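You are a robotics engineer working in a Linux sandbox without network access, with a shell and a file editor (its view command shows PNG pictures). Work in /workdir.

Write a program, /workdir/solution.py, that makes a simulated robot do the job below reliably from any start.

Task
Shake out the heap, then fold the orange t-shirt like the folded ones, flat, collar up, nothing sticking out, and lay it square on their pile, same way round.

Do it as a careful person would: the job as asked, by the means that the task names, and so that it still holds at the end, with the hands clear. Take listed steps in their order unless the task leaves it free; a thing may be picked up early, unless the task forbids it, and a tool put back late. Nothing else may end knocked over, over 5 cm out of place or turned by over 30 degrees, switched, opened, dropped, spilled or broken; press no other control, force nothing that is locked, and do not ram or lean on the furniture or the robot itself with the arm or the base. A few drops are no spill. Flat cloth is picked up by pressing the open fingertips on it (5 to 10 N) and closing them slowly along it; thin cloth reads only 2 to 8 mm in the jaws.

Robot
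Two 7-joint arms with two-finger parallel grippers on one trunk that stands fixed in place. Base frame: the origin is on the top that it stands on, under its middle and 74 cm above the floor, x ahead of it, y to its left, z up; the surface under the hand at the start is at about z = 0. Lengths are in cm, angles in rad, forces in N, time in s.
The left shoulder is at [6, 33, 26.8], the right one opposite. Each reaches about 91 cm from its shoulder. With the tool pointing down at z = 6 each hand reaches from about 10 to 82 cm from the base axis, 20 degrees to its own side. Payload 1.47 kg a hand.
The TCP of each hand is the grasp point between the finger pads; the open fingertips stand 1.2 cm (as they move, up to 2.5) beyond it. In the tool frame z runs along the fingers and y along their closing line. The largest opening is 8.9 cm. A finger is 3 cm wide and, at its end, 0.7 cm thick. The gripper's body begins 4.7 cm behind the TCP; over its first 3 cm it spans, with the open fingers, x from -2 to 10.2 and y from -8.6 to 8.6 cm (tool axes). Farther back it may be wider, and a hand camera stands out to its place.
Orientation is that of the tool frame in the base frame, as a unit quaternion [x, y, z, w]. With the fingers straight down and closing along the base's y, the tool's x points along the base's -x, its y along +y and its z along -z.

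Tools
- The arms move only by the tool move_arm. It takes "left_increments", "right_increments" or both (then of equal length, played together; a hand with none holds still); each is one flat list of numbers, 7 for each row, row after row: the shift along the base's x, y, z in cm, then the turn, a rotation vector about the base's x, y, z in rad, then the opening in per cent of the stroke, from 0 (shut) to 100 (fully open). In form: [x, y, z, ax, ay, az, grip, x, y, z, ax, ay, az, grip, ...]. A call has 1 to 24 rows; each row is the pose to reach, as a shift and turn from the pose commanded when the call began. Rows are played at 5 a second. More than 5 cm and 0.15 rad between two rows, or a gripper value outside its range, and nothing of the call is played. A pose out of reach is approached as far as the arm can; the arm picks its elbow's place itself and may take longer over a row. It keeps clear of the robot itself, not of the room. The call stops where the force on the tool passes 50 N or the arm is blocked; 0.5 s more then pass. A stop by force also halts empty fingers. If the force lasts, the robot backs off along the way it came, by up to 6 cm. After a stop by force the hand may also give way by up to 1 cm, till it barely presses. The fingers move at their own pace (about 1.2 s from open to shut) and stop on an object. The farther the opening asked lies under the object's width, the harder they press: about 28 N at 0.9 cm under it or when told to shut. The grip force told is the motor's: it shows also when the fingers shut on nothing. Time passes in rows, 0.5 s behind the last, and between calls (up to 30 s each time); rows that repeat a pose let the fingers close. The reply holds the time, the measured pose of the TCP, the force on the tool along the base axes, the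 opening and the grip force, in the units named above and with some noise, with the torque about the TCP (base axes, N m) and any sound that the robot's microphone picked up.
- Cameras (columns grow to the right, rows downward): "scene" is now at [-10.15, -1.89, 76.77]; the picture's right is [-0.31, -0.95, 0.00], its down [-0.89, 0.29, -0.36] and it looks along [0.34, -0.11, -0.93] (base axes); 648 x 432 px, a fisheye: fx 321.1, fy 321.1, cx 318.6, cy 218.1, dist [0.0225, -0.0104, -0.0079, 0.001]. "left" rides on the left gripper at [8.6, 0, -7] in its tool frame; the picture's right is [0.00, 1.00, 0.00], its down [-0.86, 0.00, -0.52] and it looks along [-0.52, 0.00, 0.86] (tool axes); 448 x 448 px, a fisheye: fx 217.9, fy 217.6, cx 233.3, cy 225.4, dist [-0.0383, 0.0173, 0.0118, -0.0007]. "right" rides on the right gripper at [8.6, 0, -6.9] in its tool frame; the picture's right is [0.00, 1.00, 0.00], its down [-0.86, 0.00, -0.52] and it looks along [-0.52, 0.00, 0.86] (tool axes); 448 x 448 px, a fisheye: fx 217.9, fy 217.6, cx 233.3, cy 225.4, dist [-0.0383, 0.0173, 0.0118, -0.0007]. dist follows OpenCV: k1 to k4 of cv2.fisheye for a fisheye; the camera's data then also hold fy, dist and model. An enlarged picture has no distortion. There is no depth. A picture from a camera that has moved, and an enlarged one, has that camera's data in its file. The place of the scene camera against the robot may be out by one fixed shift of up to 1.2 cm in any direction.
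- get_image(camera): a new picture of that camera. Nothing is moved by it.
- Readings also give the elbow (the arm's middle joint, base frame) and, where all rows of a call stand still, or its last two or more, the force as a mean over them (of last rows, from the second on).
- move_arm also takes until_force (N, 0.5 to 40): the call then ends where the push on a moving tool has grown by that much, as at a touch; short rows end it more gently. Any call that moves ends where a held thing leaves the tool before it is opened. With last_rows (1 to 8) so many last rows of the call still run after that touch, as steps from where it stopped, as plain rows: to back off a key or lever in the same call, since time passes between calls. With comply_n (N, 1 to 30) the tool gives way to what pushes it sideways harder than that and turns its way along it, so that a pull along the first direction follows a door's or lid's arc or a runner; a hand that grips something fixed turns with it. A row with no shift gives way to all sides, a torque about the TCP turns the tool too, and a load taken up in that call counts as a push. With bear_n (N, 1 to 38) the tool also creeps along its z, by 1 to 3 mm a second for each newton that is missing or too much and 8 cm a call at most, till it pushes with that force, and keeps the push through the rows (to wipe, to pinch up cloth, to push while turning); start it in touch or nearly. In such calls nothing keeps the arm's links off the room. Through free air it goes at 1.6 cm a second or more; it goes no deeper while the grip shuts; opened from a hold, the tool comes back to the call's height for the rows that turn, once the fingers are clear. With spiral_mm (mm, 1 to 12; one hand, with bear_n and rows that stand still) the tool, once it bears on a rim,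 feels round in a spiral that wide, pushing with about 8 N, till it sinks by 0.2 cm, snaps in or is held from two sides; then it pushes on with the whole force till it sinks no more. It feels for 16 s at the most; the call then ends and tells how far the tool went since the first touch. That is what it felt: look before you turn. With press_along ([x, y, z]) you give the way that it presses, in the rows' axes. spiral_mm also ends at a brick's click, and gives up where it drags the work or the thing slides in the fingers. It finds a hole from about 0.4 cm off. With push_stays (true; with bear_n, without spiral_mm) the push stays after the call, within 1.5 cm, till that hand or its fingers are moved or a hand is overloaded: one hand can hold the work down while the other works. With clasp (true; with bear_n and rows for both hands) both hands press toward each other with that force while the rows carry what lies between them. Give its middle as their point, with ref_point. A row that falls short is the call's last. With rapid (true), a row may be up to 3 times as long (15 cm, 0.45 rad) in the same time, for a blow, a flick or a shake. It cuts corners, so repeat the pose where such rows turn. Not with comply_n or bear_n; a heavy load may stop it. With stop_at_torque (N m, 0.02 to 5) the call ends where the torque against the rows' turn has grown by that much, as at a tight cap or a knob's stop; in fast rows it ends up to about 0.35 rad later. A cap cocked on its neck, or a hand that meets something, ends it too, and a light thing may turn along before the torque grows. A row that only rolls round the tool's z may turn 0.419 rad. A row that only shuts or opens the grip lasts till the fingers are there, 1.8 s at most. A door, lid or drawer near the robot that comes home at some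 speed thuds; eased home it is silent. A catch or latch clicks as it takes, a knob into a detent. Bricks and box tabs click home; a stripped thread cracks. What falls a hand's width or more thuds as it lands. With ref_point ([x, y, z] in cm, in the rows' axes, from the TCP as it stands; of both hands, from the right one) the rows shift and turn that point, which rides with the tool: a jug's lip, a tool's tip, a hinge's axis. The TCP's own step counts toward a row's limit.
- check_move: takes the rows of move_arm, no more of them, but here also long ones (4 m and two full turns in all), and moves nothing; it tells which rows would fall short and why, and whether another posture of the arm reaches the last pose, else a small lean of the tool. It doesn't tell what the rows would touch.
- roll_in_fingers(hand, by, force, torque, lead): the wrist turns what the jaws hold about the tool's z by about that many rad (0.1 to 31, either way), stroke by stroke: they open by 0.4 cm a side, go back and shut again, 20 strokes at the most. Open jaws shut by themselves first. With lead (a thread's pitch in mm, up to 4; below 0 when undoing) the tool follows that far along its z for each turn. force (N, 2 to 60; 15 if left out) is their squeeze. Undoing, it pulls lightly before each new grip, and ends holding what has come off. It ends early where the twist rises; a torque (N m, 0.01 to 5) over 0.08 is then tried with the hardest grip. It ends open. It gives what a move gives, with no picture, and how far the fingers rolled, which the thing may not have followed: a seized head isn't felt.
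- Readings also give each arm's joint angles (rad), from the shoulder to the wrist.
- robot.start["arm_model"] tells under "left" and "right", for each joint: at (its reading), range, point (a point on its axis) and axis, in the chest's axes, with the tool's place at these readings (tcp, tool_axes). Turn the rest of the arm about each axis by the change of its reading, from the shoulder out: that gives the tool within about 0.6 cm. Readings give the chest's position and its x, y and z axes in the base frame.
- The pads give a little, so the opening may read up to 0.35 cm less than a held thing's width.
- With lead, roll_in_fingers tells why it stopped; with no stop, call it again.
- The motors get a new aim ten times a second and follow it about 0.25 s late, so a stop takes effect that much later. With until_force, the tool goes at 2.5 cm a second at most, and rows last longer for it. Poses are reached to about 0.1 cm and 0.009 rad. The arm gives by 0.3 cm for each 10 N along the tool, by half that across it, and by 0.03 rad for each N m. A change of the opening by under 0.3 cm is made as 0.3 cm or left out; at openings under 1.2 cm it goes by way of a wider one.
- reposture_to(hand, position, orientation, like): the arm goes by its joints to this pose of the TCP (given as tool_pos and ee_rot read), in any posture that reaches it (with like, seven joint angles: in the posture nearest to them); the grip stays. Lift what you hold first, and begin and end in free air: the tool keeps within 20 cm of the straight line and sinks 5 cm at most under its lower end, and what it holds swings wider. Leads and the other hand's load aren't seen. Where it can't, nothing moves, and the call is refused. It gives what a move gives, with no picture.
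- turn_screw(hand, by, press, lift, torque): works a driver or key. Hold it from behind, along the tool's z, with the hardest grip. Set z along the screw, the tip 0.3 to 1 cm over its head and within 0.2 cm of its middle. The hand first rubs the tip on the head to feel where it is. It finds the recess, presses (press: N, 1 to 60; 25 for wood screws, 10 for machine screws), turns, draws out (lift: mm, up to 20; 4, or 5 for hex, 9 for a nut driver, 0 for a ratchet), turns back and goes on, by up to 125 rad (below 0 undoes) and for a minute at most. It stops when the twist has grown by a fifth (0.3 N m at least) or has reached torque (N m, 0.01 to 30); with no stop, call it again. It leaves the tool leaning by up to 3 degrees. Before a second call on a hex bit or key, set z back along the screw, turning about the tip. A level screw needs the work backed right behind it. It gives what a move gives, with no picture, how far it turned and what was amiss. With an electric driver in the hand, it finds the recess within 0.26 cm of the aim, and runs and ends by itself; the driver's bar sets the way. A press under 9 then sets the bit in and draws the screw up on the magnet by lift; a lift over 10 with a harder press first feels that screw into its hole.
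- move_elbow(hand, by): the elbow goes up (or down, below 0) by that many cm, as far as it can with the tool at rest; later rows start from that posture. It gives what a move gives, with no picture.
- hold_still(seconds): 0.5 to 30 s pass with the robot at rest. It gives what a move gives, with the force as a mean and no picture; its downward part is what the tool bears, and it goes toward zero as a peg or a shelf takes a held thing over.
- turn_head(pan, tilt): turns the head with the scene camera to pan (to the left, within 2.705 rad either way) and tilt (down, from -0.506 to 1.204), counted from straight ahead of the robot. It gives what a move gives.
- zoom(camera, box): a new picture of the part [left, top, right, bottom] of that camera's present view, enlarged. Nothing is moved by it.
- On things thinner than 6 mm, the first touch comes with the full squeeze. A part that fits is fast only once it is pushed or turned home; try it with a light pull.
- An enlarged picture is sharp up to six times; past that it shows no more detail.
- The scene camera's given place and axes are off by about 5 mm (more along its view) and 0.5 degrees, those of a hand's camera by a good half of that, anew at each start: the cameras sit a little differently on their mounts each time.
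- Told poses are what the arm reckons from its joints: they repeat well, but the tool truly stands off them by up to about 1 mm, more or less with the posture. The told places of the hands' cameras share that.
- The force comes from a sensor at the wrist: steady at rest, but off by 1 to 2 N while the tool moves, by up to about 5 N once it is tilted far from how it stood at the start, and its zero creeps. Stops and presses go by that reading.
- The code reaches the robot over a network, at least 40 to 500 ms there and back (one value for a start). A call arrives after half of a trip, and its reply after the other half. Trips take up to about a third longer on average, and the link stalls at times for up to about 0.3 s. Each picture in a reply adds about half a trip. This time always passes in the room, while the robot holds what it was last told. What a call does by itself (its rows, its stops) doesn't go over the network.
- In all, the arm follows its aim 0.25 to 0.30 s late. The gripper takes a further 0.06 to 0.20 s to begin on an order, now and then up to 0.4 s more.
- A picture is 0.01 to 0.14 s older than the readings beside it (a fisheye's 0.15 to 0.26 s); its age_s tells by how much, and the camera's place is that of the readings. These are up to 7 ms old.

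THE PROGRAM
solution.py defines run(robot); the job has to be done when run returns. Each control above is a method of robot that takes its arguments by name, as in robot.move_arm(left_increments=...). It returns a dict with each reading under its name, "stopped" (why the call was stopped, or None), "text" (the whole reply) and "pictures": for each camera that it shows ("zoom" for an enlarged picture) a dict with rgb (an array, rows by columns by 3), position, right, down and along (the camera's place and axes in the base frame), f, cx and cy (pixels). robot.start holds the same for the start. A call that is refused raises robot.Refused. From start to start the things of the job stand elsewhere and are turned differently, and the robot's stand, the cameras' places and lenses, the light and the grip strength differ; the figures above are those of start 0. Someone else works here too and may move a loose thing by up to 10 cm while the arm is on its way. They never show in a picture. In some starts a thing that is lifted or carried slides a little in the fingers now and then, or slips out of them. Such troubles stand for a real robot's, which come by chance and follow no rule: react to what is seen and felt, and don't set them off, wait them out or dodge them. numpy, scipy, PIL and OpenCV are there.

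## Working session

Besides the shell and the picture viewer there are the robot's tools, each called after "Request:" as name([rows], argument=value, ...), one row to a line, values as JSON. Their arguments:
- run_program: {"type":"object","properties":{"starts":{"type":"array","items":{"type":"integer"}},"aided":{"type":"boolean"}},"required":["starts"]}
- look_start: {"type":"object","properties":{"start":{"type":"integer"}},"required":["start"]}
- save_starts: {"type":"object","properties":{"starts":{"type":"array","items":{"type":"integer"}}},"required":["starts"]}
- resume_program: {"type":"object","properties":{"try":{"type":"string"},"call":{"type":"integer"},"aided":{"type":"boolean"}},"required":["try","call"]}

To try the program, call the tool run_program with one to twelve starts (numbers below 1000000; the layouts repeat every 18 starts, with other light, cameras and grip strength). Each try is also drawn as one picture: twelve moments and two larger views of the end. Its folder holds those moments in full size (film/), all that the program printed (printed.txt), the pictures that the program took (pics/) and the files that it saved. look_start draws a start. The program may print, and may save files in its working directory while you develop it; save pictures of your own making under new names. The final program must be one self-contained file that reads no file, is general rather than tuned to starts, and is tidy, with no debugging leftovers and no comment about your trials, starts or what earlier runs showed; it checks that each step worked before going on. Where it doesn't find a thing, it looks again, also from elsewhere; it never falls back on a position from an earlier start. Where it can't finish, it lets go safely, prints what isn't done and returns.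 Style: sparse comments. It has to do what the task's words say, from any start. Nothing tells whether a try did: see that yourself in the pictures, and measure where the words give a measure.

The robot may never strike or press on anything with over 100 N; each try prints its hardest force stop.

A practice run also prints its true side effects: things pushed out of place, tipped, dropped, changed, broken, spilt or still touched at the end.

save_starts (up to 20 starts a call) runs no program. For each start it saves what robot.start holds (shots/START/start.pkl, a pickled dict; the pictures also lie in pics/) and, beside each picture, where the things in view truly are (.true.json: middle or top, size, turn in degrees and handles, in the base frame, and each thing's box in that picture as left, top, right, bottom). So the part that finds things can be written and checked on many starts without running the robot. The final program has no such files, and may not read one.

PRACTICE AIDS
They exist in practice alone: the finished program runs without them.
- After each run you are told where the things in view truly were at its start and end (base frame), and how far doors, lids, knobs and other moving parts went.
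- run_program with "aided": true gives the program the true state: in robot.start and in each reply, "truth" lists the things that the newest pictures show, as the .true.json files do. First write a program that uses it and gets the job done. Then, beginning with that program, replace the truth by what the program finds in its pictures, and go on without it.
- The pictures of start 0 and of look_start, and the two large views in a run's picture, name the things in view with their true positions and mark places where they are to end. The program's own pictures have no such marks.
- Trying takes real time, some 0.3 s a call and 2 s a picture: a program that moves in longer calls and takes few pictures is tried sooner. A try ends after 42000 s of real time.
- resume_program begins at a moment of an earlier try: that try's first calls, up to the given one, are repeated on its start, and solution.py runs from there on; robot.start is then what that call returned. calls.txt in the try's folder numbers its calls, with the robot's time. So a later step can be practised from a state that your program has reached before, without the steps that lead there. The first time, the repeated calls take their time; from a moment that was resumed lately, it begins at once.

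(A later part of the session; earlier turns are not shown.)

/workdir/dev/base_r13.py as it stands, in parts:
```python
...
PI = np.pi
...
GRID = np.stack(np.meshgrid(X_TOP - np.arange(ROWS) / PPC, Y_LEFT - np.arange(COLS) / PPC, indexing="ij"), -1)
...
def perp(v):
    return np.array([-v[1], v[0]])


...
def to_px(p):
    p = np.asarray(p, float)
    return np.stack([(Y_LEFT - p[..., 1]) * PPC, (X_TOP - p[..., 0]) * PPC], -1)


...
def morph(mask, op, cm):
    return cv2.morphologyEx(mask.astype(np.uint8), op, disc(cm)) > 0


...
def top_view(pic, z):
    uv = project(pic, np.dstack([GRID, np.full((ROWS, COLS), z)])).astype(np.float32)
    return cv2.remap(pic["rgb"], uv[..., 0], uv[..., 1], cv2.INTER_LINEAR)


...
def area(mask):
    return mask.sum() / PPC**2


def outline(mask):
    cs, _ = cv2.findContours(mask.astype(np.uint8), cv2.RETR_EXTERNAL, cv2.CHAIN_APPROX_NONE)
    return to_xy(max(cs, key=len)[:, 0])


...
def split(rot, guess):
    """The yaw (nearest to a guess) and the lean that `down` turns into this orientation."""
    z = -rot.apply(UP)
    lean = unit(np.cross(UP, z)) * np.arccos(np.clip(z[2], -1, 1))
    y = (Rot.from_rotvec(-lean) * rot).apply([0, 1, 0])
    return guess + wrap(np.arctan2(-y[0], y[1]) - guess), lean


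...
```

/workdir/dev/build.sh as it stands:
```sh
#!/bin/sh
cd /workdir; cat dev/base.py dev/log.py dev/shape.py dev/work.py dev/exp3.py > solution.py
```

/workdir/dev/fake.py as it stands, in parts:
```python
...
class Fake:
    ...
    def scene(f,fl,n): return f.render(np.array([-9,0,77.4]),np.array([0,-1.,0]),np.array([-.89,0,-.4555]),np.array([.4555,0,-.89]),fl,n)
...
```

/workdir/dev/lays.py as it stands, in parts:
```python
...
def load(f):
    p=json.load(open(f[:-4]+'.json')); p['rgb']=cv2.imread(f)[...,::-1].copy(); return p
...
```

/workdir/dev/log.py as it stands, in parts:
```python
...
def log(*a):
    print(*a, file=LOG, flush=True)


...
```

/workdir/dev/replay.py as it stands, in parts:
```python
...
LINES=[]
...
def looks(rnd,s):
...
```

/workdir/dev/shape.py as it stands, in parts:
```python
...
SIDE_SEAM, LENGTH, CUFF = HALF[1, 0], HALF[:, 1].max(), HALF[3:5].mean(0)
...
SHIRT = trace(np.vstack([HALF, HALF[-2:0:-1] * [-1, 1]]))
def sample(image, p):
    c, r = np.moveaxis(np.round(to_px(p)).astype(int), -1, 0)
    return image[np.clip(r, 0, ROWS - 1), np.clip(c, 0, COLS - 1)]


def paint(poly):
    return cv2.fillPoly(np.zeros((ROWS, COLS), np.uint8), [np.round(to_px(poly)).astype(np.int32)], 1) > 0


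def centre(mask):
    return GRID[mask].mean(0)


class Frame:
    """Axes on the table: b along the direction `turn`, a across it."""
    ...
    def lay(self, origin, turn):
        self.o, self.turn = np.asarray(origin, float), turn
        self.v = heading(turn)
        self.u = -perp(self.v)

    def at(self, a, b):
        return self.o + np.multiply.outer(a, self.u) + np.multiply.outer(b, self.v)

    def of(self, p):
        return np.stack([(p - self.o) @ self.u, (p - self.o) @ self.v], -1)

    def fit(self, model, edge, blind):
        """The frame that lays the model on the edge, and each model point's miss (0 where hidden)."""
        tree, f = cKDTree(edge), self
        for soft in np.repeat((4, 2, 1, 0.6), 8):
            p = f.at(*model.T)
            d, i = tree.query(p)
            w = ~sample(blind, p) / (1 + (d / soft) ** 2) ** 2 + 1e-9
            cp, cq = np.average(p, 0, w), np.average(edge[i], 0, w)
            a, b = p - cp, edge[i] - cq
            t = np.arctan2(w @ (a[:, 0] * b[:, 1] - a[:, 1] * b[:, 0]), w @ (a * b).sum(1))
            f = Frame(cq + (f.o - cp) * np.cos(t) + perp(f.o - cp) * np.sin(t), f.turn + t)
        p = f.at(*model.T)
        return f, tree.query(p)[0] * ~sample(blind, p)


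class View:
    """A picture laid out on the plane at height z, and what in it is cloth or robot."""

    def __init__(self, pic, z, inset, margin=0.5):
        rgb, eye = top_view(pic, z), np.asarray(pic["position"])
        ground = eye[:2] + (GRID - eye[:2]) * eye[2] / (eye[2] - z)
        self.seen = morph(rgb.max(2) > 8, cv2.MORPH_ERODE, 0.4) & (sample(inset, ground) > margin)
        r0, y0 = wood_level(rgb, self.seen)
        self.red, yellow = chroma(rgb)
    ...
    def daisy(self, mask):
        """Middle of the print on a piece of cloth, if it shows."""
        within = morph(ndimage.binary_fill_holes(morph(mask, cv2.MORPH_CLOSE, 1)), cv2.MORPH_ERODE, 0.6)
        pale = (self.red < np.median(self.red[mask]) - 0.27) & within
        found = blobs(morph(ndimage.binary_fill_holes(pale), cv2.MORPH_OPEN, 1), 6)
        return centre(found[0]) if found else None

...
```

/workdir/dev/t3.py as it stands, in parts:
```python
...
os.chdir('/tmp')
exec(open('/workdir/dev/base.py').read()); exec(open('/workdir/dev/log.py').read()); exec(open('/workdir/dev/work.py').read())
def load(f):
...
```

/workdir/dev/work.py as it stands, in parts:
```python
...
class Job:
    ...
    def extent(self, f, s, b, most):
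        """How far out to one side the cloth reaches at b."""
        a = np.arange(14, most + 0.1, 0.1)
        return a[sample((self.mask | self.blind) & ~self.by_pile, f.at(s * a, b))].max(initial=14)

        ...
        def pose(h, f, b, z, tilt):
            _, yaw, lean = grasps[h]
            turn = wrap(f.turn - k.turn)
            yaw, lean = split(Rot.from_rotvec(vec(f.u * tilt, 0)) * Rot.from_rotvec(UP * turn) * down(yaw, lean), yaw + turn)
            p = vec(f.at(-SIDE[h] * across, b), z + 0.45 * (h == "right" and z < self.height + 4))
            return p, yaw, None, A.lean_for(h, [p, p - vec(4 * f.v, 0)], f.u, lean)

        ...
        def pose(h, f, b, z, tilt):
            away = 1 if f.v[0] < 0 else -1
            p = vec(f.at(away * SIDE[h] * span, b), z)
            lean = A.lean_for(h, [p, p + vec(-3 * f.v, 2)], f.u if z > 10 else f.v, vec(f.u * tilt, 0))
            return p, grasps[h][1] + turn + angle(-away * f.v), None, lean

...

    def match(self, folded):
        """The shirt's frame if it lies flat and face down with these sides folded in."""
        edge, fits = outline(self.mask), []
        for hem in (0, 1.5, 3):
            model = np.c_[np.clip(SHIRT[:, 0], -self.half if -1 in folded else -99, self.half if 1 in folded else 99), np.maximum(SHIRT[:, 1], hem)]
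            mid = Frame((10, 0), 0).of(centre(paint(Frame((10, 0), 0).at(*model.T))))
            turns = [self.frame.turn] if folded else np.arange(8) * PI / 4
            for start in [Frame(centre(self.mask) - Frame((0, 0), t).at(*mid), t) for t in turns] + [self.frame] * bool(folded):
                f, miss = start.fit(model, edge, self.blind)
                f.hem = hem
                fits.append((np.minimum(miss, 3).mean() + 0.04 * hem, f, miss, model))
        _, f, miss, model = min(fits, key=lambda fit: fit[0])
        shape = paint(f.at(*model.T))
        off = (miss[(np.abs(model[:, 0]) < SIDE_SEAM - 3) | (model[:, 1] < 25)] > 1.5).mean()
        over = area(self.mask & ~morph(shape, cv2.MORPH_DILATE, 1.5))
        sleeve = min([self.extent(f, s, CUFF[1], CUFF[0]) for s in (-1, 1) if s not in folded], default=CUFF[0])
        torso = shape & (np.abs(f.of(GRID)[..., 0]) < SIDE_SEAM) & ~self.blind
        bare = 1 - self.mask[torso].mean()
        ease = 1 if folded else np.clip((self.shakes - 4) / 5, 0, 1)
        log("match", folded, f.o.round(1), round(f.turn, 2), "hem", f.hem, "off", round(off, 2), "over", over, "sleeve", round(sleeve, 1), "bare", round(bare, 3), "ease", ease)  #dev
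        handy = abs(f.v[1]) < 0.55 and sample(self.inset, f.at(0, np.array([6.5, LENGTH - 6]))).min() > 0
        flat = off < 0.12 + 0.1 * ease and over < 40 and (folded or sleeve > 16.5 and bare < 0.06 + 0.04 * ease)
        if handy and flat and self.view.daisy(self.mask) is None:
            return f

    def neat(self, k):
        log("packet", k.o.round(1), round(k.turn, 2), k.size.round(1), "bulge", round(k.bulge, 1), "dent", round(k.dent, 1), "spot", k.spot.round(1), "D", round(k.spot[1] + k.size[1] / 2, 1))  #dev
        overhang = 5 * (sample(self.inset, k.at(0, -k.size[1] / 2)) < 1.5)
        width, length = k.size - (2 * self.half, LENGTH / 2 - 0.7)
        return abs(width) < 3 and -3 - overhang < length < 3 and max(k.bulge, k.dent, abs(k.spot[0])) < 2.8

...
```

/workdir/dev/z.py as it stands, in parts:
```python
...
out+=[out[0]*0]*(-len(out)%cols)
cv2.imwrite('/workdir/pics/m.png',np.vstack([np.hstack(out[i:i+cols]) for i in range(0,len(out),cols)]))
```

```bash
cd /workdir; cp dev/work.py dev/work_r15.py; cp dev/shape.py dev/shape_r15.py; python3 - <<'E'
import re
s=open('dev/shape.py').read()
a=s.index('    def fit(self, model, edge, blind):'); b=s.index('class View:')
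s=s[:a]+'''    def fit(self, model, edge, blind):
        """Lays the model on the edge, free to narrow and to shear a little. Gives its frame and its points' misses."""
        tree, f, warp = cKDTree(edge), self, np.array([1.0, 0.0])
        weight = np.where(model[:, 1] > 46, 3, np.where(np.abs(model[:, 0]) > SIDE_SEAM + 0.5, 0.3, 1))
        terms = np.c_[np.ones(len(model)), model]
        for soft, stiff in np.repeat([(4, 1e6), (2, 1e6), (2, 300), (1, 300), (0.7, 300)], 8, axis=0):
            p = f.at(*(model * [0, 1] + model[:, :1] * warp).T)
            d, i = tree.query(p)
            w = weight * ~sample(blind, p) / (1 + (d / soft) ** 2) ** 2 + 1e-9
            cp, cq = np.average(p, 0, w), np.average(edge[i], 0, w)
            a, b = p - cp, edge[i] - cq
            t = np.arctan2(w @ (a[:, 0] * b[:, 1] - a[:, 1] * b[:, 0]), w @ (a * b).sum(1))
            f = Frame(cq + (f.o - cp) * np.cos(t) + perp(f.o - cp) * np.sin(t), f.turn + t)
            across = model[:, 0]
            warp = (w * across @ (f.of(edge[i]) - model * [0, 1]) + [stiff, 0]) / (w @ across**2 + stiff)
        f.warp, f.shape = warp, f.at(*(model * [0, 1] + model[:, :1] * warp).T)
        return f, tree.query(f.shape)[0] * ~sample(blind, f.shape)


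'''+s[b:]
s=s.replace("        terms = np.c_[np.ones(len(model)), model]\n","")
open('dev/shape.py','w').write(s)
E
cat > dev/t12.py <<'E'
"""t12.py: overlays of the fitted model on hang-laid looks. args: rnd:start.look,..."""
from replay import *
import multiprocessing as mp, itertools
want={}
for a in sys.argv[1].split(','):
    r,rest=a.split(':'); s,*ns=rest.split('.'); want[int(r),int(s)]=[int(n) for n in ns]
def one(key):
    out=[]
    for n,J,t in looks(*key):
        if n not in want[key]: continue
        im=S.top_view(J.pic,0.4)[...,::-1].copy(); im=cv2.resize(im,None,fx=1.2,fy=1.2); px=lambda p:(S.to_px(p)*1.2).astype(int)
        J.shakes=1; J.folded=(); LINES.clear(); J.frame=None
        ok=J.match(()); f=J.best
        for p in f.shape: cv2.circle(im,px(p),1,(0,255,0),-1)
        cv2.line(im,px(f.at(0,0)),px(f.at(0,50)),(255,255,0),1)
        if t: cv2.circle(im,px(t['neck'][:2]),3,(255,0,255),-1)
        im=im[50:450,280:650]; cv2.putText(im,f'{key[1]}.{n} {"OK" if ok else "no"} w{f.warp[0]:.2f} s{f.warp[1]:.2f} h{f.hem}',(4,14),0,0.5,(255,255,0),1)
        out.append((f'{key}.{n} {bool(ok)} '+LINES[-1]+(f" neck {f.of(np.array(t['neck'][:2])).round(1)}" if t else ''),im))
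        if n>=max(want[key]): break
    return out
res=sum(mp.Pool(6).map(one,list(want)),[])
print('\n'.join(l for l,_ in res)); a=[cv2.resize(i,(280,303),interpolation=cv2.INTER_AREA) for _,i in res]; a+=[a[0]*0]*(-len(a)%7)
cv2.imwrite('/workdir/pics/m.png',np.vstack([np.hstack(a[i:i+7]) for i in range(0,len(a),7)]))
E
python3 - <<'E'
s=open('/workdir/dev/work.py').read()
a=s.index('    def match(self, folded):'); b=s.index('    def neat(self, k):')
s=s[:a]+'''    def pose(self, folded):
        """The likeliest frame of the shirt with these sides folded in, its model and how the outline misses it."""
        edge, fits = outline(self.mask), []
        guess = self.frame.hem if folded else 2 * (self.shakes > 0)
        for hem in range(5):  # a laid hem may be rolled in
            model = np.c_[np.clip(SHIRT[:, 0], -self.half if -1 in folded else -99, self.half if 1 in folded else 99), np.maximum(SHIRT[:, 1], hem)]
            mid = Frame((10, 0), 0).of(centre(paint(Frame((10, 0), 0).at(*model.T))))
            turns = [self.frame.turn] if folded else (-0.4, 0, 0.4, PI - 0.4, PI, PI + 0.4)
            for start in [Frame(centre(self.mask) - Frame((0, 0), t).at(*mid), t) for t in turns] + [self.frame] * bool(folded):
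                f, miss = start.fit(model, edge, self.blind)
                f.hem, f.over = hem, area(self.mask & ~morph(paint(f.shape), cv2.MORPH_DILATE, 1.5))
                fits.append((np.minimum(miss, 3).mean() + 0.04 * abs(hem - guess) + f.over / 100, f, miss, model))
        return min(fits, key=lambda fit: fit[0])[1:]

    def match(self, folded):
        """The shirt's frame if it lies flat and face down with these sides folded in."""
        f, miss, model = self.pose(folded)
        self.best = f  #dev
        off = (miss[(np.abs(model[:, 0]) < SIDE_SEAM - 3) | (model[:, 1] < 25)] > 1.5).mean()
        sleeve = min([self.extent(f, s, CUFF[1], CUFF[0]) for s in (-1, 1) if s not in folded], default=CUFF[0])
        torso = paint(f.shape) & (np.abs(f.of(GRID)[..., 0]) < SIDE_SEAM - 1) & ~self.blind
        bare = 1 - self.mask[torso].mean()
        ease = 1 if folded else np.clip((self.shakes - 4) / 5, 0, 1)
        log("match", folded, f.o.round(1), round(f.turn, 2), "hem", f.hem, "off", round(off, 2), "over", f.over, "sleeve", round(sleeve, 1), "bare", round(bare, 3), "ease", ease, "warp", f.warp.round(2))  #dev
        handy = abs(f.v[1]) < 0.55 and sample(self.inset, f.at(0, np.array([6.5, LENGTH - 6]))).min() > 0
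        flat = off < 0.12 + 0.1 * ease and f.over < 40 and (folded or sleeve > 16.5 and bare < 0.06 + 0.04 * ease)
        if handy and flat and self.view.daisy(self.mask) is None:
            return f

'''+s[b:]
open('/workdir/dev/work.py','w').write(s)
E
sh dev/build.sh; cd dev; time python3 t12.py 15:217.8.9.10,15:240.4.5.6,15:222.6.7.8.9.17,15:226.3.5.6.7.8,15:235.8.9,15:238.6,15:220.10,15:244.5.6,15:218.1.10.11,15:219.10,15:215.1.10 | cut -c1-200
```

```text
(15, 217).8 True match () [63.6 -1.1] 3.17 hem 2 off 0.0 over 0.0 sleeve 19.3 bare 0.012 ease 0.0 warp [ 0.93 -0.07] neck [-1.3 49.8]
(15, 217).9 True match () [61.5 -2.1] 3.19 hem 1 off 0.0 over 0.0 sleeve 23.4 bare 0.006 ease 0.0 warp [ 0.94 -0.02] neck [-0.4 49.4]
(15, 217).10 True match () [61. -2.] 3.19 hem 2 off 0.01 over 0.0 sleeve 20.8 bare 0.006 ease 0.0 warp [ 0.94 -0.04] neck [ 0.1 49.6]
(15, 240).4 True match () [62.7 -5.3] 3.16 hem 2 off 0.0 over 0.0 sleeve 17.4 bare 0.016 ease 0.0 warp [ 0.92 -0.04] neck [-0.1 48.8]
(15, 240).5 True match () [61.9 -3.5] 3.17 hem 2 off 0.0 over 0.0 sleeve 21.4 bare 0.014 ease 0.0 warp [ 0.93 -0.05] neck [-0.6 48.9]
(15, 240).6 True match () [63.  -6.3] 3.22 hem 3 off 0.0 over 0.0 sleeve 20.3 bare 0.008 ease 0.0 warp [ 0.95 -0.04] neck [-1.7 48.9]
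(15, 222).6 True match () [11.9 -2.3] -0.23 hem 2 off 0.01 over 0.0 sleeve 19.1 bare 0.018 ease 0.0 warp [ 0.95 -0.01] neck [ 0.3 49.7]
(15, 222).7 True match () [13.2 -8.7] -0.01 hem 3 off 0.0 over 0.0 sleeve 20.0 bare 0.009 ease 0.0 warp [ 0.93 -0.04] neck [ 1.1 48.9]
(15, 222).8 True match () [ 9.4 -4.1] -0.04 hem 3 off 0.11 over 0.0 sleeve 18.6 bare 0.027 ease 0.0 warp [ 0.93 -0.03] neck [ 0.3 49.2]
(15, 222).9 True match () [12.2 -5.6] -0.06 hem 2 off 0.0 over 0.0 sleeve 23.1 bare 0.005 ease 0.0 warp [ 0.96 -0.04] neck [-0.4 49.1]
(15, 222).17 False match () [ 8.7 -0.3] -0.11 hem 1 off 0.16 over 1.12 sleeve 16.5 bare 0.04 ease 0.0 warp [0.89 0.04] neck [ 2.1 49.9]
(15, 226).3 True match () [13.3 -6.3] -0.1 hem 2 off 0.0 over 0.0 sleeve 18.5 bare 0.017 ease 0.0 warp [ 0.96 -0.01] neck [-0.  46.6]
(15, 226).5 True match () [11.4 -1.9] -0.1 hem 2 off 0.0 over 0.0 sleeve 17.3 bare 0.013 ease 0.0 warp [0.94 0.08] neck [ 0.3 48. ]
(15, 226).6 True match () [13.   1.1] -0.15 hem 0 off 0.0 over 0.0 sleeve 21.4 bare 0.02 ease 0.0 warp [ 0.92 -0.02] neck [ 2.5 46.6]
(15, 226).7 True match () [11.7 -1.3] -0.03 hem 2 off 0.0 over 0.0 sleeve 19.5 bare 0.008 ease 0.0 warp [0.95 0.02] neck [-0.  47.8]
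(15, 226).8 True match () [11.4 -3.2] -0.02 hem 2 off 0.02 over 0.0 sleeve 21.6 bare 0.006 ease 0.0 warp [ 0.94 -0.  ] neck [ 0.4 48.3]
(15, 235).8 False match () [ 8.6 -4.5] 0.04 hem 2 off 0.03 over 0.0 sleeve 15.2 bare 0.036 ease 0.0 warp [ 0.87 -0.01] neck [ 0.3 50.2]
(15, 235).9 True match () [10.9 -2.6] -0.01 hem 1 off 0.03 over 0.0 sleeve 19.2 bare 0.014 ease 0.0 warp [ 0.96 -0.  ] neck [-1.2 48.8]
(15, 238).6 True match () [ 8.6 -1.8] 0.06 hem 1 off 0.0 over 0.0 sleeve 19.6 bare 0.021 ease 0.0 warp [ 0.97 -0.05] neck [ 0.2 46.4]
(15, 220).10 True match () [ 7.9 -3.4] -0.0 hem 2 off 0.0 over 0.0 sleeve 19.3 bare 0.006 ease 0.0 warp [0.96 0.  ] neck [-0.3 48.6]
(15, 244).5 True match () [13.7 -2.5] -0.03 hem 0 off 0.0 over 0.0 sleeve 20.7 bare 0.009 ease 0.0 warp [ 0.95 -0.03] neck [-2.5 46.7]
(15, 244).6 True match () [12.4 -4. ] -0.03 hem 0 off 0.0 over 0.0 sleeve 21.7 bare 0.008 ease 0.0 warp [ 0.97 -0.02] neck [-1.  47.3]
(15, 218).1 True match () [63.9 -4.6] 3.1 hem 0 off 0.0 over 0.0 sleeve 25.2 bare 0.01 ease 0.0 warp [0.99 0.01] neck [ 0.5 49. ]
(15, 218).10 True match () [10.7 -2.4] 0.07 hem 4 off 0.0 over 1.12 sleeve 21.3 bare 0.009 ease 0.0 warp [ 0.95 -0.08] neck [-2.2 48.6]
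(15, 218).11 True match () [12.7 -3.6] 0.07 hem 2 off 0.0 over 0.0 sleeve 21.3 bare 0.005 ease 0.0 warp [ 0.96 -0.02] neck [-1.5 48.8]
(15, 219).10 True match () [12.9 -3.1] 0.01 hem 2 off 0.0 over 0.0 sleeve 20.6 bare 0.002 ease 0.0 warp [ 0.98 -0.01] neck [-0.2 49.6]
(15, 215).1 True match () [63.4 -8.7] 3.2 hem 0 off 0.0 over 0.0 sleeve 25.2 bare 0.002 ease 0.0 warp [ 1.02 -0.  ] neck [ 1.3 48. ]
(15, 215).10 True match () [64.1 -5. ] 3.14 hem 1 off 0.08 over 2.4 sleeve 18.4 bare 0.026 ease 0.0 warp [ 0.94 -0.05] neck [ 1.4 49.9]
real	0m26.358s
user	0m48.522s
sys	0m1.839s
```

View /workdir/pics/m.png

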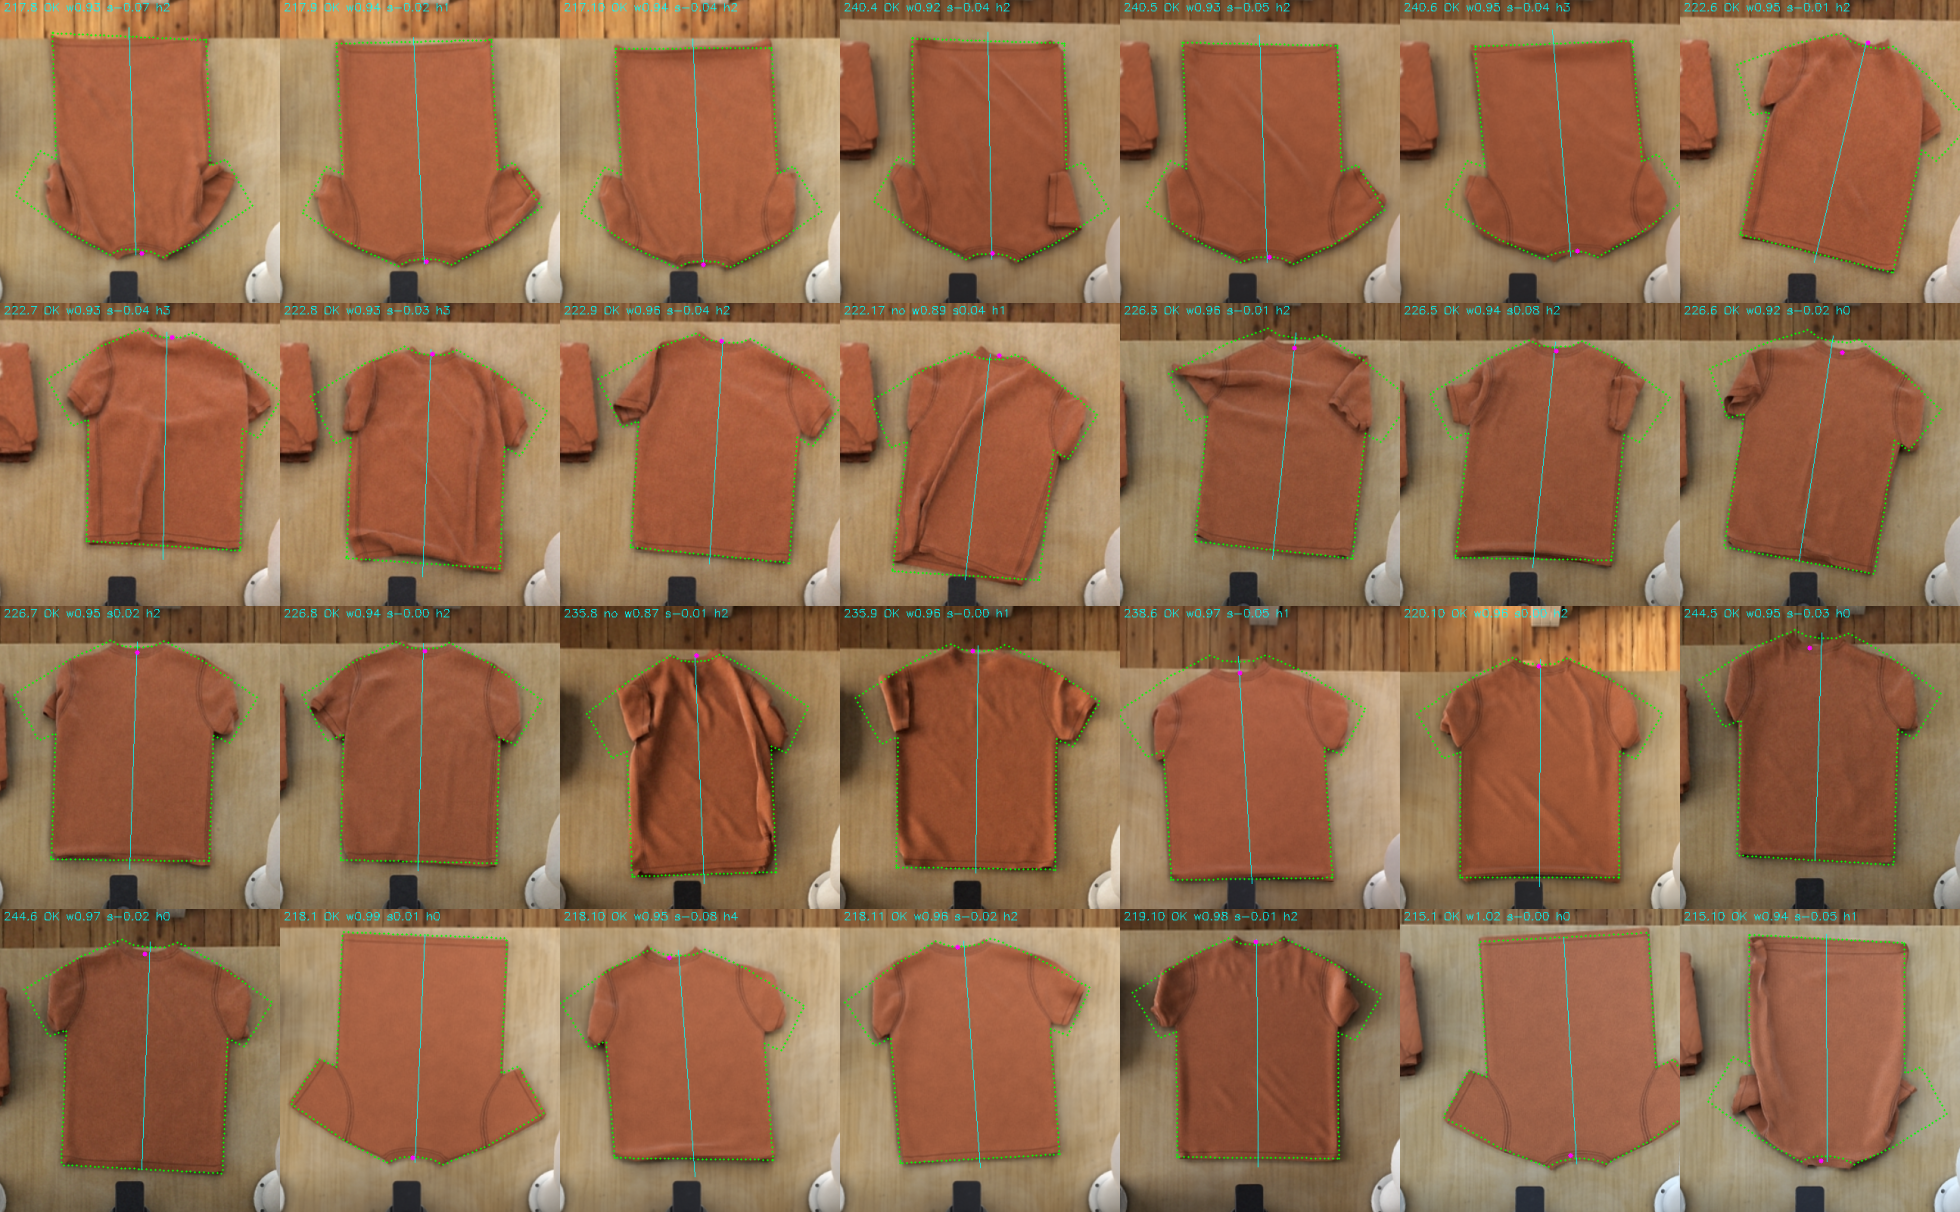

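```bash
cd /workdir; python3 - <<'E'
s=open('dev/shape.py').read()
a=s.index('    def fit(self, model, edge, blind):'); b=s.index('class View:')
s=s[:a]+'''

class Pose(Frame):
    """A model outline laid on a seen one, free to narrow and to shear a little."""

    def __init__(self, start, model, edge, blind):
        self.lay(start.o, start.turn)
        tree, self.warp, (a, b) = cKDTree(edge), np.array([1.0, 0.0]), model.T
        weight = np.where(b > 46, 3, np.where(np.abs(a) > SIDE_SEAM + 0.5, 0.3, 1))
        for soft, stiff in np.repeat([(4, 1e6), (2, 1e6), (2, 300), (1, 300), (0.7, 300)], 7, axis=0):
            self.points = p = self.at(a * self.warp[0], b + a * self.warp[1])
            d, i = tree.query(p)
            seen = weight * ~sample(blind, p) + 1e-9
            w = seen / (1 + (d / soft) ** 2) ** 2
            cp, cq = np.average(p, 0, w), np.average(edge[i], 0, w)
            m, n = p - cp, edge[i] - cq
            t = np.arctan2(w @ (m[:, 0] * n[:, 1] - m[:, 1] * n[:, 0]), w @ (m * n).sum(1))
            self.lay(cq + (self.o - cp) * np.cos(t) + perp(self.o - cp) * np.sin(t), self.turn + t)
            self.warp = (w * a @ (self.of(edge[i]) - model * [0, 1]) + [stiff, 0]) / (w @ a**2 + stiff)
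        self.hem, self.miss = b.min(), np.average(np.minimum(d, 3), weights=seen)
        self.off = ((d > 1.5) & (seen > 0.5))[(np.abs(a) < SIDE_SEAM - 3) | (b < 25)].mean()


'''+s[b:]
s=s.replace("self.v], -1)\n\n\n\nclass Pose","self.v], -1)\n\n\nclass Pose")
open('dev/shape.py','w').write(s)

s=open('dev/work.py').read()
a=s.index('    def pose(self, folded):'); b=s.index('    def neat(self, k):')
s=s[:a]+'''    def fit(self, folded):
        """The likeliest pose of the shirt with these sides folded in."""
        edge, fits = outline(self.mask), []
        guess = self.frame.hem if folded else 2 * (self.shakes > 0)
        for hem in range(5):  # a laid hem may be rolled in
            model = np.c_[np.clip(SHIRT[:, 0], -self.half if -1 in folded else -99, self.half if 1 in folded else 99), np.maximum(SHIRT[:, 1], hem)]
            mid = Frame((10, 0), 0).of(centre(paint(Frame((10, 0), 0).at(*model.T))))
            turns = [self.frame.turn] if folded else (-0.4, 0, 0.4, PI - 0.4, PI, PI + 0.4)
            for start in [Frame(centre(self.mask) - Frame((0, 0), t).at(*mid), t) for t in turns] + [self.frame] * bool(folded):
                f = Pose(start, model, edge, self.blind)
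                f.over = area(self.mask & ~morph(paint(f.points), cv2.MORPH_DILATE, 1.5))
                fits.append(f)
        return min(fits, key=lambda f: f.miss + 0.05 * abs(f.hem - guess) + f.over / 100)

    def flat(self, f, folded):
        """Whether the shirt lies smooth and face down in this pose, where it can be folded."""
        sleeve = min([self.extent(f, s, 31, CUFF[0]) for s in (-1, 1) if s not in folded], default=CUFF[0]) - SIDE_SEAM * f.warp[0]
        torso = paint(f.points) & (np.abs(f.of(GRID)[..., 0]) < SIDE_SEAM - 1) & ~self.blind
        bare = 1 - self.mask[torso].mean()
        ease = 1 if folded or not self.shakes else np.clip((self.swaps - 1) / 3, 0, 1)
        log("match", folded, f.o.round(1), round(f.turn, 2), "hem", f.hem, "off", round(f.off, 2), "over", f.over, "sleeve", round(sleeve, 1), "bare", round(bare, 3), "ease", ease, "warp", f.warp.round(2))  #dev
        handy = abs(f.v[1]) < 0.55 and sample(self.inset, f.at(0, np.array([6.5, LENGTH - 6]))).min() > 0
        whole = f.off < 0.06 + 0.12 * ease and f.over < 40
        spread = sleeve > 2.2 - 1.2 * ease and bare < 0.025 + 0.02 * ease and f.warp[0] > 0.935 - 0.025 * ease and abs(f.warp[1]) < 0.06 + 0.03 * ease
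        return handy and whole and (folded or spread) and self.view.daisy(self.mask) is None

'''+s[b:]
open('dev/work.py','w').write(s)
s=open('dev/t12.py').read()
s=s.replace("ok=J.match(()); f=J.best","J.swaps=0; f=J.fit(()); ok=J.flat(f,()); LINES[-1]+=str([[round(J.extent(f,s,b,29)-18.25*f.warp[0],1) for b in (30,32,36,39)] for s in (-1,1)]).replace('np.float64','')").replace("f.shape","f.points")
open('dev/t12.py','w').write(s)
E
sh dev/build.sh; cd dev; time python3 t12.py 15:217.8.9.10,15:240.4.5.6,15:222.6.7.8.9.17,15:226.3.5.6.7.8,15:235.8.9,15:238.6,15:220.10,15:244.5.6,15:218.1.10.11,15:219.10,15:215.1.10 | sed 's/match () //; s/ease 0.0//; s/[()]//g' | cut -c1-220; python3 - <<'E'
import json,glob
for s in range(18):
    t=json.load(open(glob.glob(f'/workdir/shots/{s}/pics/*scene.true.json')[0]))
    t=t if isinstance(t,list) else t.get('things',t)
    print(s,[{k:v for k,v in x.items() if k in('name','middle','top','turn','turn_deg')} for x in t if 'pile' in json.dumps(x) or 'folded' in json.dumps(x)][:1])
E
```

```text
15, 217.8 False [63.6 -1.1] 3.17 hem 2.0 off 0.0 over 0.0 sleeve 1.8 bare 0.012  warp [ 0.93 -0.07][[0.6, 2.9, 4.4, 2.9], [1.7, 1.6, 2.5, 2.0]] neck [-1.4 49.8]
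15, 217.9 True [61.6 -2.2] 3.19 hem 2.0 off 0.0 over 0.0 sleeve 4.5 bare 0.005  warp [ 0.94 -0.02][[4.5, 6.2, 8.8, 6.9], [4.3, 4.7, 5.5, 4.8]] neck [-0.6 49.6]
15, 217.10 True [61.1 -2. ] 3.19 hem 2.0 off 0.01 over 0.16 sleeve 3.9 bare 0.006  warp [ 0.94 -0.04][[0.9, 3.6, 3.5, 3.3], [4.2, 4.7, 4.3, 3.8]] neck [ 0.  49.6]
15, 240.4 False [62.7 -5.3] 3.16 hem 2.0 off 0.0 over 0.0 sleeve 0.3 bare 0.017  warp [ 0.92 -0.04][[0.3, 0.5, 1.4, 12.2], [4.6, 5.1, 3.7, 3.0]] neck [-0.1 48.8]
15, 240.5 False [61.9 -3.5] 3.17 hem 2.0 off 0.0 over 0.0 sleeve 4.5 bare 0.014  warp [ 0.93 -0.05][[4.1, 5.2, 8.9, 8.6], [4.4, 4.5, 4.4, 3.9]] neck [-0.7 48.9]
15, 240.6 False [63.  -6.3] 3.22 hem 3.0 off 0.0 over 0.0 sleeve 2.0 bare 0.009  warp [ 0.95 -0.04][[1.4, 2.5, 4.2, 5.0], [-0.7, 3.9, 4.2, 3.2]] neck [-1.9 48.9]
15, 222.6 False [11.9 -2.1] -0.24 hem 2.0 off 0.01 over 0.08 sleeve -0.9 bare 0.02  warp [ 0.95 -0.01][[-0.5, 2.7, 2.5, 2.6], [-0.9, 0.3, 2.6, 0.4]] neck [-0.1 49.7]
15, 222.7 False [13.2 -8.7] -0.01 hem 3.0 off 0.0 over 0.0 sleeve 0.5 bare 0.009  warp [ 0.93 -0.04][[0.2, 2.1, 4.7, 3.8], [1.3, 3.8, 5.8, 3.7]] neck [ 1.1 48.9]
15, 222.8 False [ 9.4 -4.1] -0.04 hem 3.0 off 0.11 over 0.0 sleeve -0.0 bare 0.027  warp [ 0.93 -0.03][[-0.0, 1.8, 1.6, 1.1], [3.2, 3.9, 4.3, 3.6]] neck [ 0.3 49.2]
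15, 222.9 True [12.2 -5.6] -0.06 hem 2.0 off 0.0 over 0.0 sleeve 4.3 bare 0.005  warp [ 0.96 -0.04][[3.2, 5.1, 4.6, 2.6], [4.6, 5.2, 7.2, 6.2]] neck [-0.4 49.1]
15, 222.17 False [ 8.5 -0.6] -0.09 hem 2.0 off 0.19 over 5.16 sleeve -0.9 bare 0.04  warp [0.9  0.05][[-0.8, -0.6, 0.1, -0.0], [4.1, 4.5, 5.3, 6.1]] neck [ 2.5 50.1]
15, 226.3 False [14.3 -6.3] -0.11 hem 1.0 off 0.02 over 0.0 sleeve 0.6 bare 0.021  warp [ 0.96 -0.01][[0.3, 1.7, 5.3, 8.7], [0.3, 0.8, 0.4, -0.3]] neck [-0.3 45.7]
15, 226.5 False [11.4 -1.9] -0.1 hem 2.0 off 0.0 over 0.0 sleeve -0.6 bare 0.014  warp [0.94 0.08][[2.1, 3.9, 5.5, 2.0], [-0.3, -0.3, 1.2, 1.7]] neck [ 0.4 48. ]
15, 226.6 False [11.7  2.9] -0.26 hem 2.0 off 0.04 over 0.72 sleeve 1.4 bare 0.017  warp [0.94 0.04][[6.0, 6.5, 5.5, 4.6], [-0.7, 2.9, 2.8, 2.3]] neck [-1.2 48.3]
15, 226.7 False [11.7 -1.3] -0.03 hem 2.0 off 0.0 over 0.0 sleeve -0.2 bare 0.008  warp [0.95 0.02][[-0.2, 0.2, 2.4, 0.3], [0.9, 4.3, 4.9, 4.4]] neck [-0.  47.8]
15, 226.8 True [11.4 -3.1] -0.02 hem 2.0 off 0.02 over 0.0 sleeve 3.5 bare 0.006  warp [ 0.94 -0.  ][[2.4, 4.7, 7.2, 5.0], [3.3, 4.6, 4.3, 3.9]] neck [ 0.4 48.3]
15, 235.8 False [ 8.6 -4.5] 0.04 hem 2.0 off 0.03 over 0.0 sleeve -1.6 bare 0.036  warp [ 0.87 -0.01][[-1.2, -1.6, 0.2, 1.1], [2.7, 3.6, 2.5, 0.2]] neck [ 0.3 50.2]
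15, 235.9 False [10.2 -2.5] -0.01 hem 2.0 off 0.04 over 0.24 sleeve 0.4 bare 0.006  warp [0.96 0.  ][[0.4, 1.0, 2.3, 3.1], [3.5, 5.3, 7.6, 8.2]] neck [-1.2 49.5]
15, 238.6 False [ 6.5 -1.1] 0.01 hem 3.0 off 0.0 over 0.0 sleeve -0.3 bare 0.009  warp [0.96 0.  ][[2.9, 3.0, 3.2, 3.6], [-0.4, 2.7, 4.1, 4.5]] neck [-1.7 48.4]
15, 220.10 False [ 7.9 -3.4] -0.0 hem 2.0 off 0.0 over 0.0 sleeve 0.8 bare 0.006  warp [0.96 0.  ][[-0.0, 1.4, 4.4, 3.4], [0.5, 3.9, 3.9, 3.7]] neck [-0.3 48.6]
15, 244.5 False [12.9 -2.5] -0.02 hem 1.0 off 0.0 over 0.0 sleeve 1.4 bare 0.005  warp [ 0.95 -0.03][[0.8, 2.7, 3.6, 3.0], [2.3, 4.0, 3.7, 3.7]] neck [-2.4 47.5]
15, 244.6 True [11.7 -3.8] -0.04 hem 1.0 off 0.0 over 0.0 sleeve 3.7 bare 0.002  warp [ 0.98 -0.01][[0.6, 4.1, 4.5, 4.4], [0.7, 4.2, 4.1, 4.5]] neck [-1.4 48. ]
15, 218.1 True [64.2 -4.6] 3.1 hem 1.0 off 0.0 over 0.0 sleeve 5.4 bare 0.001  warp [0.99 0.  ][[5.0, 6.0, 8.6, 9.5], [5.0, 6.3, 8.7, 9.6]] neck [ 0.6 49.3]
15, 218.10 False [10.7 -2.3] 0.07 hem 4.0 off 0.0 over 0.96 sleeve 2.3 bare 0.01  warp [ 0.95 -0.08][[0.8, 3.8, 3.6, 2.7], [0.0, 4.0, 4.9, 4.1]] neck [-2.3 48.6]
15, 218.11 True [12.8 -3.6] 0.07 hem 2.0 off 0.0 over 0.0 sleeve 3.3 bare 0.005  warp [ 0.96 -0.02][[2.5, 3.8, 3.7, 3.3], [3.3, 5.0, 7.1, 7.3]] neck [-1.6 48.8]
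15, 219.10 False [12.9 -3.1] 0.01 hem 2.0 off 0.0 over 0.0 sleeve 1.3 bare 0.002  warp [ 0.98 -0.01][[0.4, 4.2, 5.1, 4.5], [0.1, 2.1, 4.4, 3.0]] neck [-0.2 49.6]
15, 215.1 True [63.4 -8.7] 3.2 hem 0.0 off 0.0 over 0.0 sleeve 5.8 bare 0.002  warp [ 1.02 -0.  ][[5.6, 6.7, 9.3, 10.4], [5.2, 6.5, 8.9, 9.5]] neck [ 1.3 48. ]
15, 215.10 False [64.1 -5. ] 3.15 hem 1.0 off 0.08 over 2.48 sleeve -1.0 bare 0.026  warp [ 0.93 -0.05][[-0.8, -0.4, 0.6, -1.6], [-1.1, 2.3, 3.5, 3.7]] neck [ 1.5 49.9]
0 [{'name': 'folded orange t-shirt'}]
1 [{'name': 'folded orange t-shirt'}]
2 [{'name': 'folded orange t-shirt'}]
3 [{'name': 'folded orange t-shirt'}]
4 [{'name': 'folded orange t-shirt'}]
5 [{'name': 'folded orange t-shirt'}]
6 [{'name': 'folded orange t-shirt'}]
7 [{'name': 'folded orange t-shirt'}]
8 [{'name': 'folded orange t-shirt'}]
9 [{'name': 'folded orange t-shirt'}]
10 [{'name': 'folded orange t-shirt'}]
11 [{'name': 'folded orange t-shirt'}]
12 [{'name': 'folded orange t-shirt'}]
13 [{'name': 'folded orange t-shirt'}]
14 [{'name': 'folded orange t-shirt'}]
15 [{'name': 'folded orange t-shirt'}]
16 [{'name': 'folded orange t-shirt'}]
17 [{'name': 'folded orange t-shirt'}]
real	0m27.146s
user	0m50.697s
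sys	0m2.074s
```

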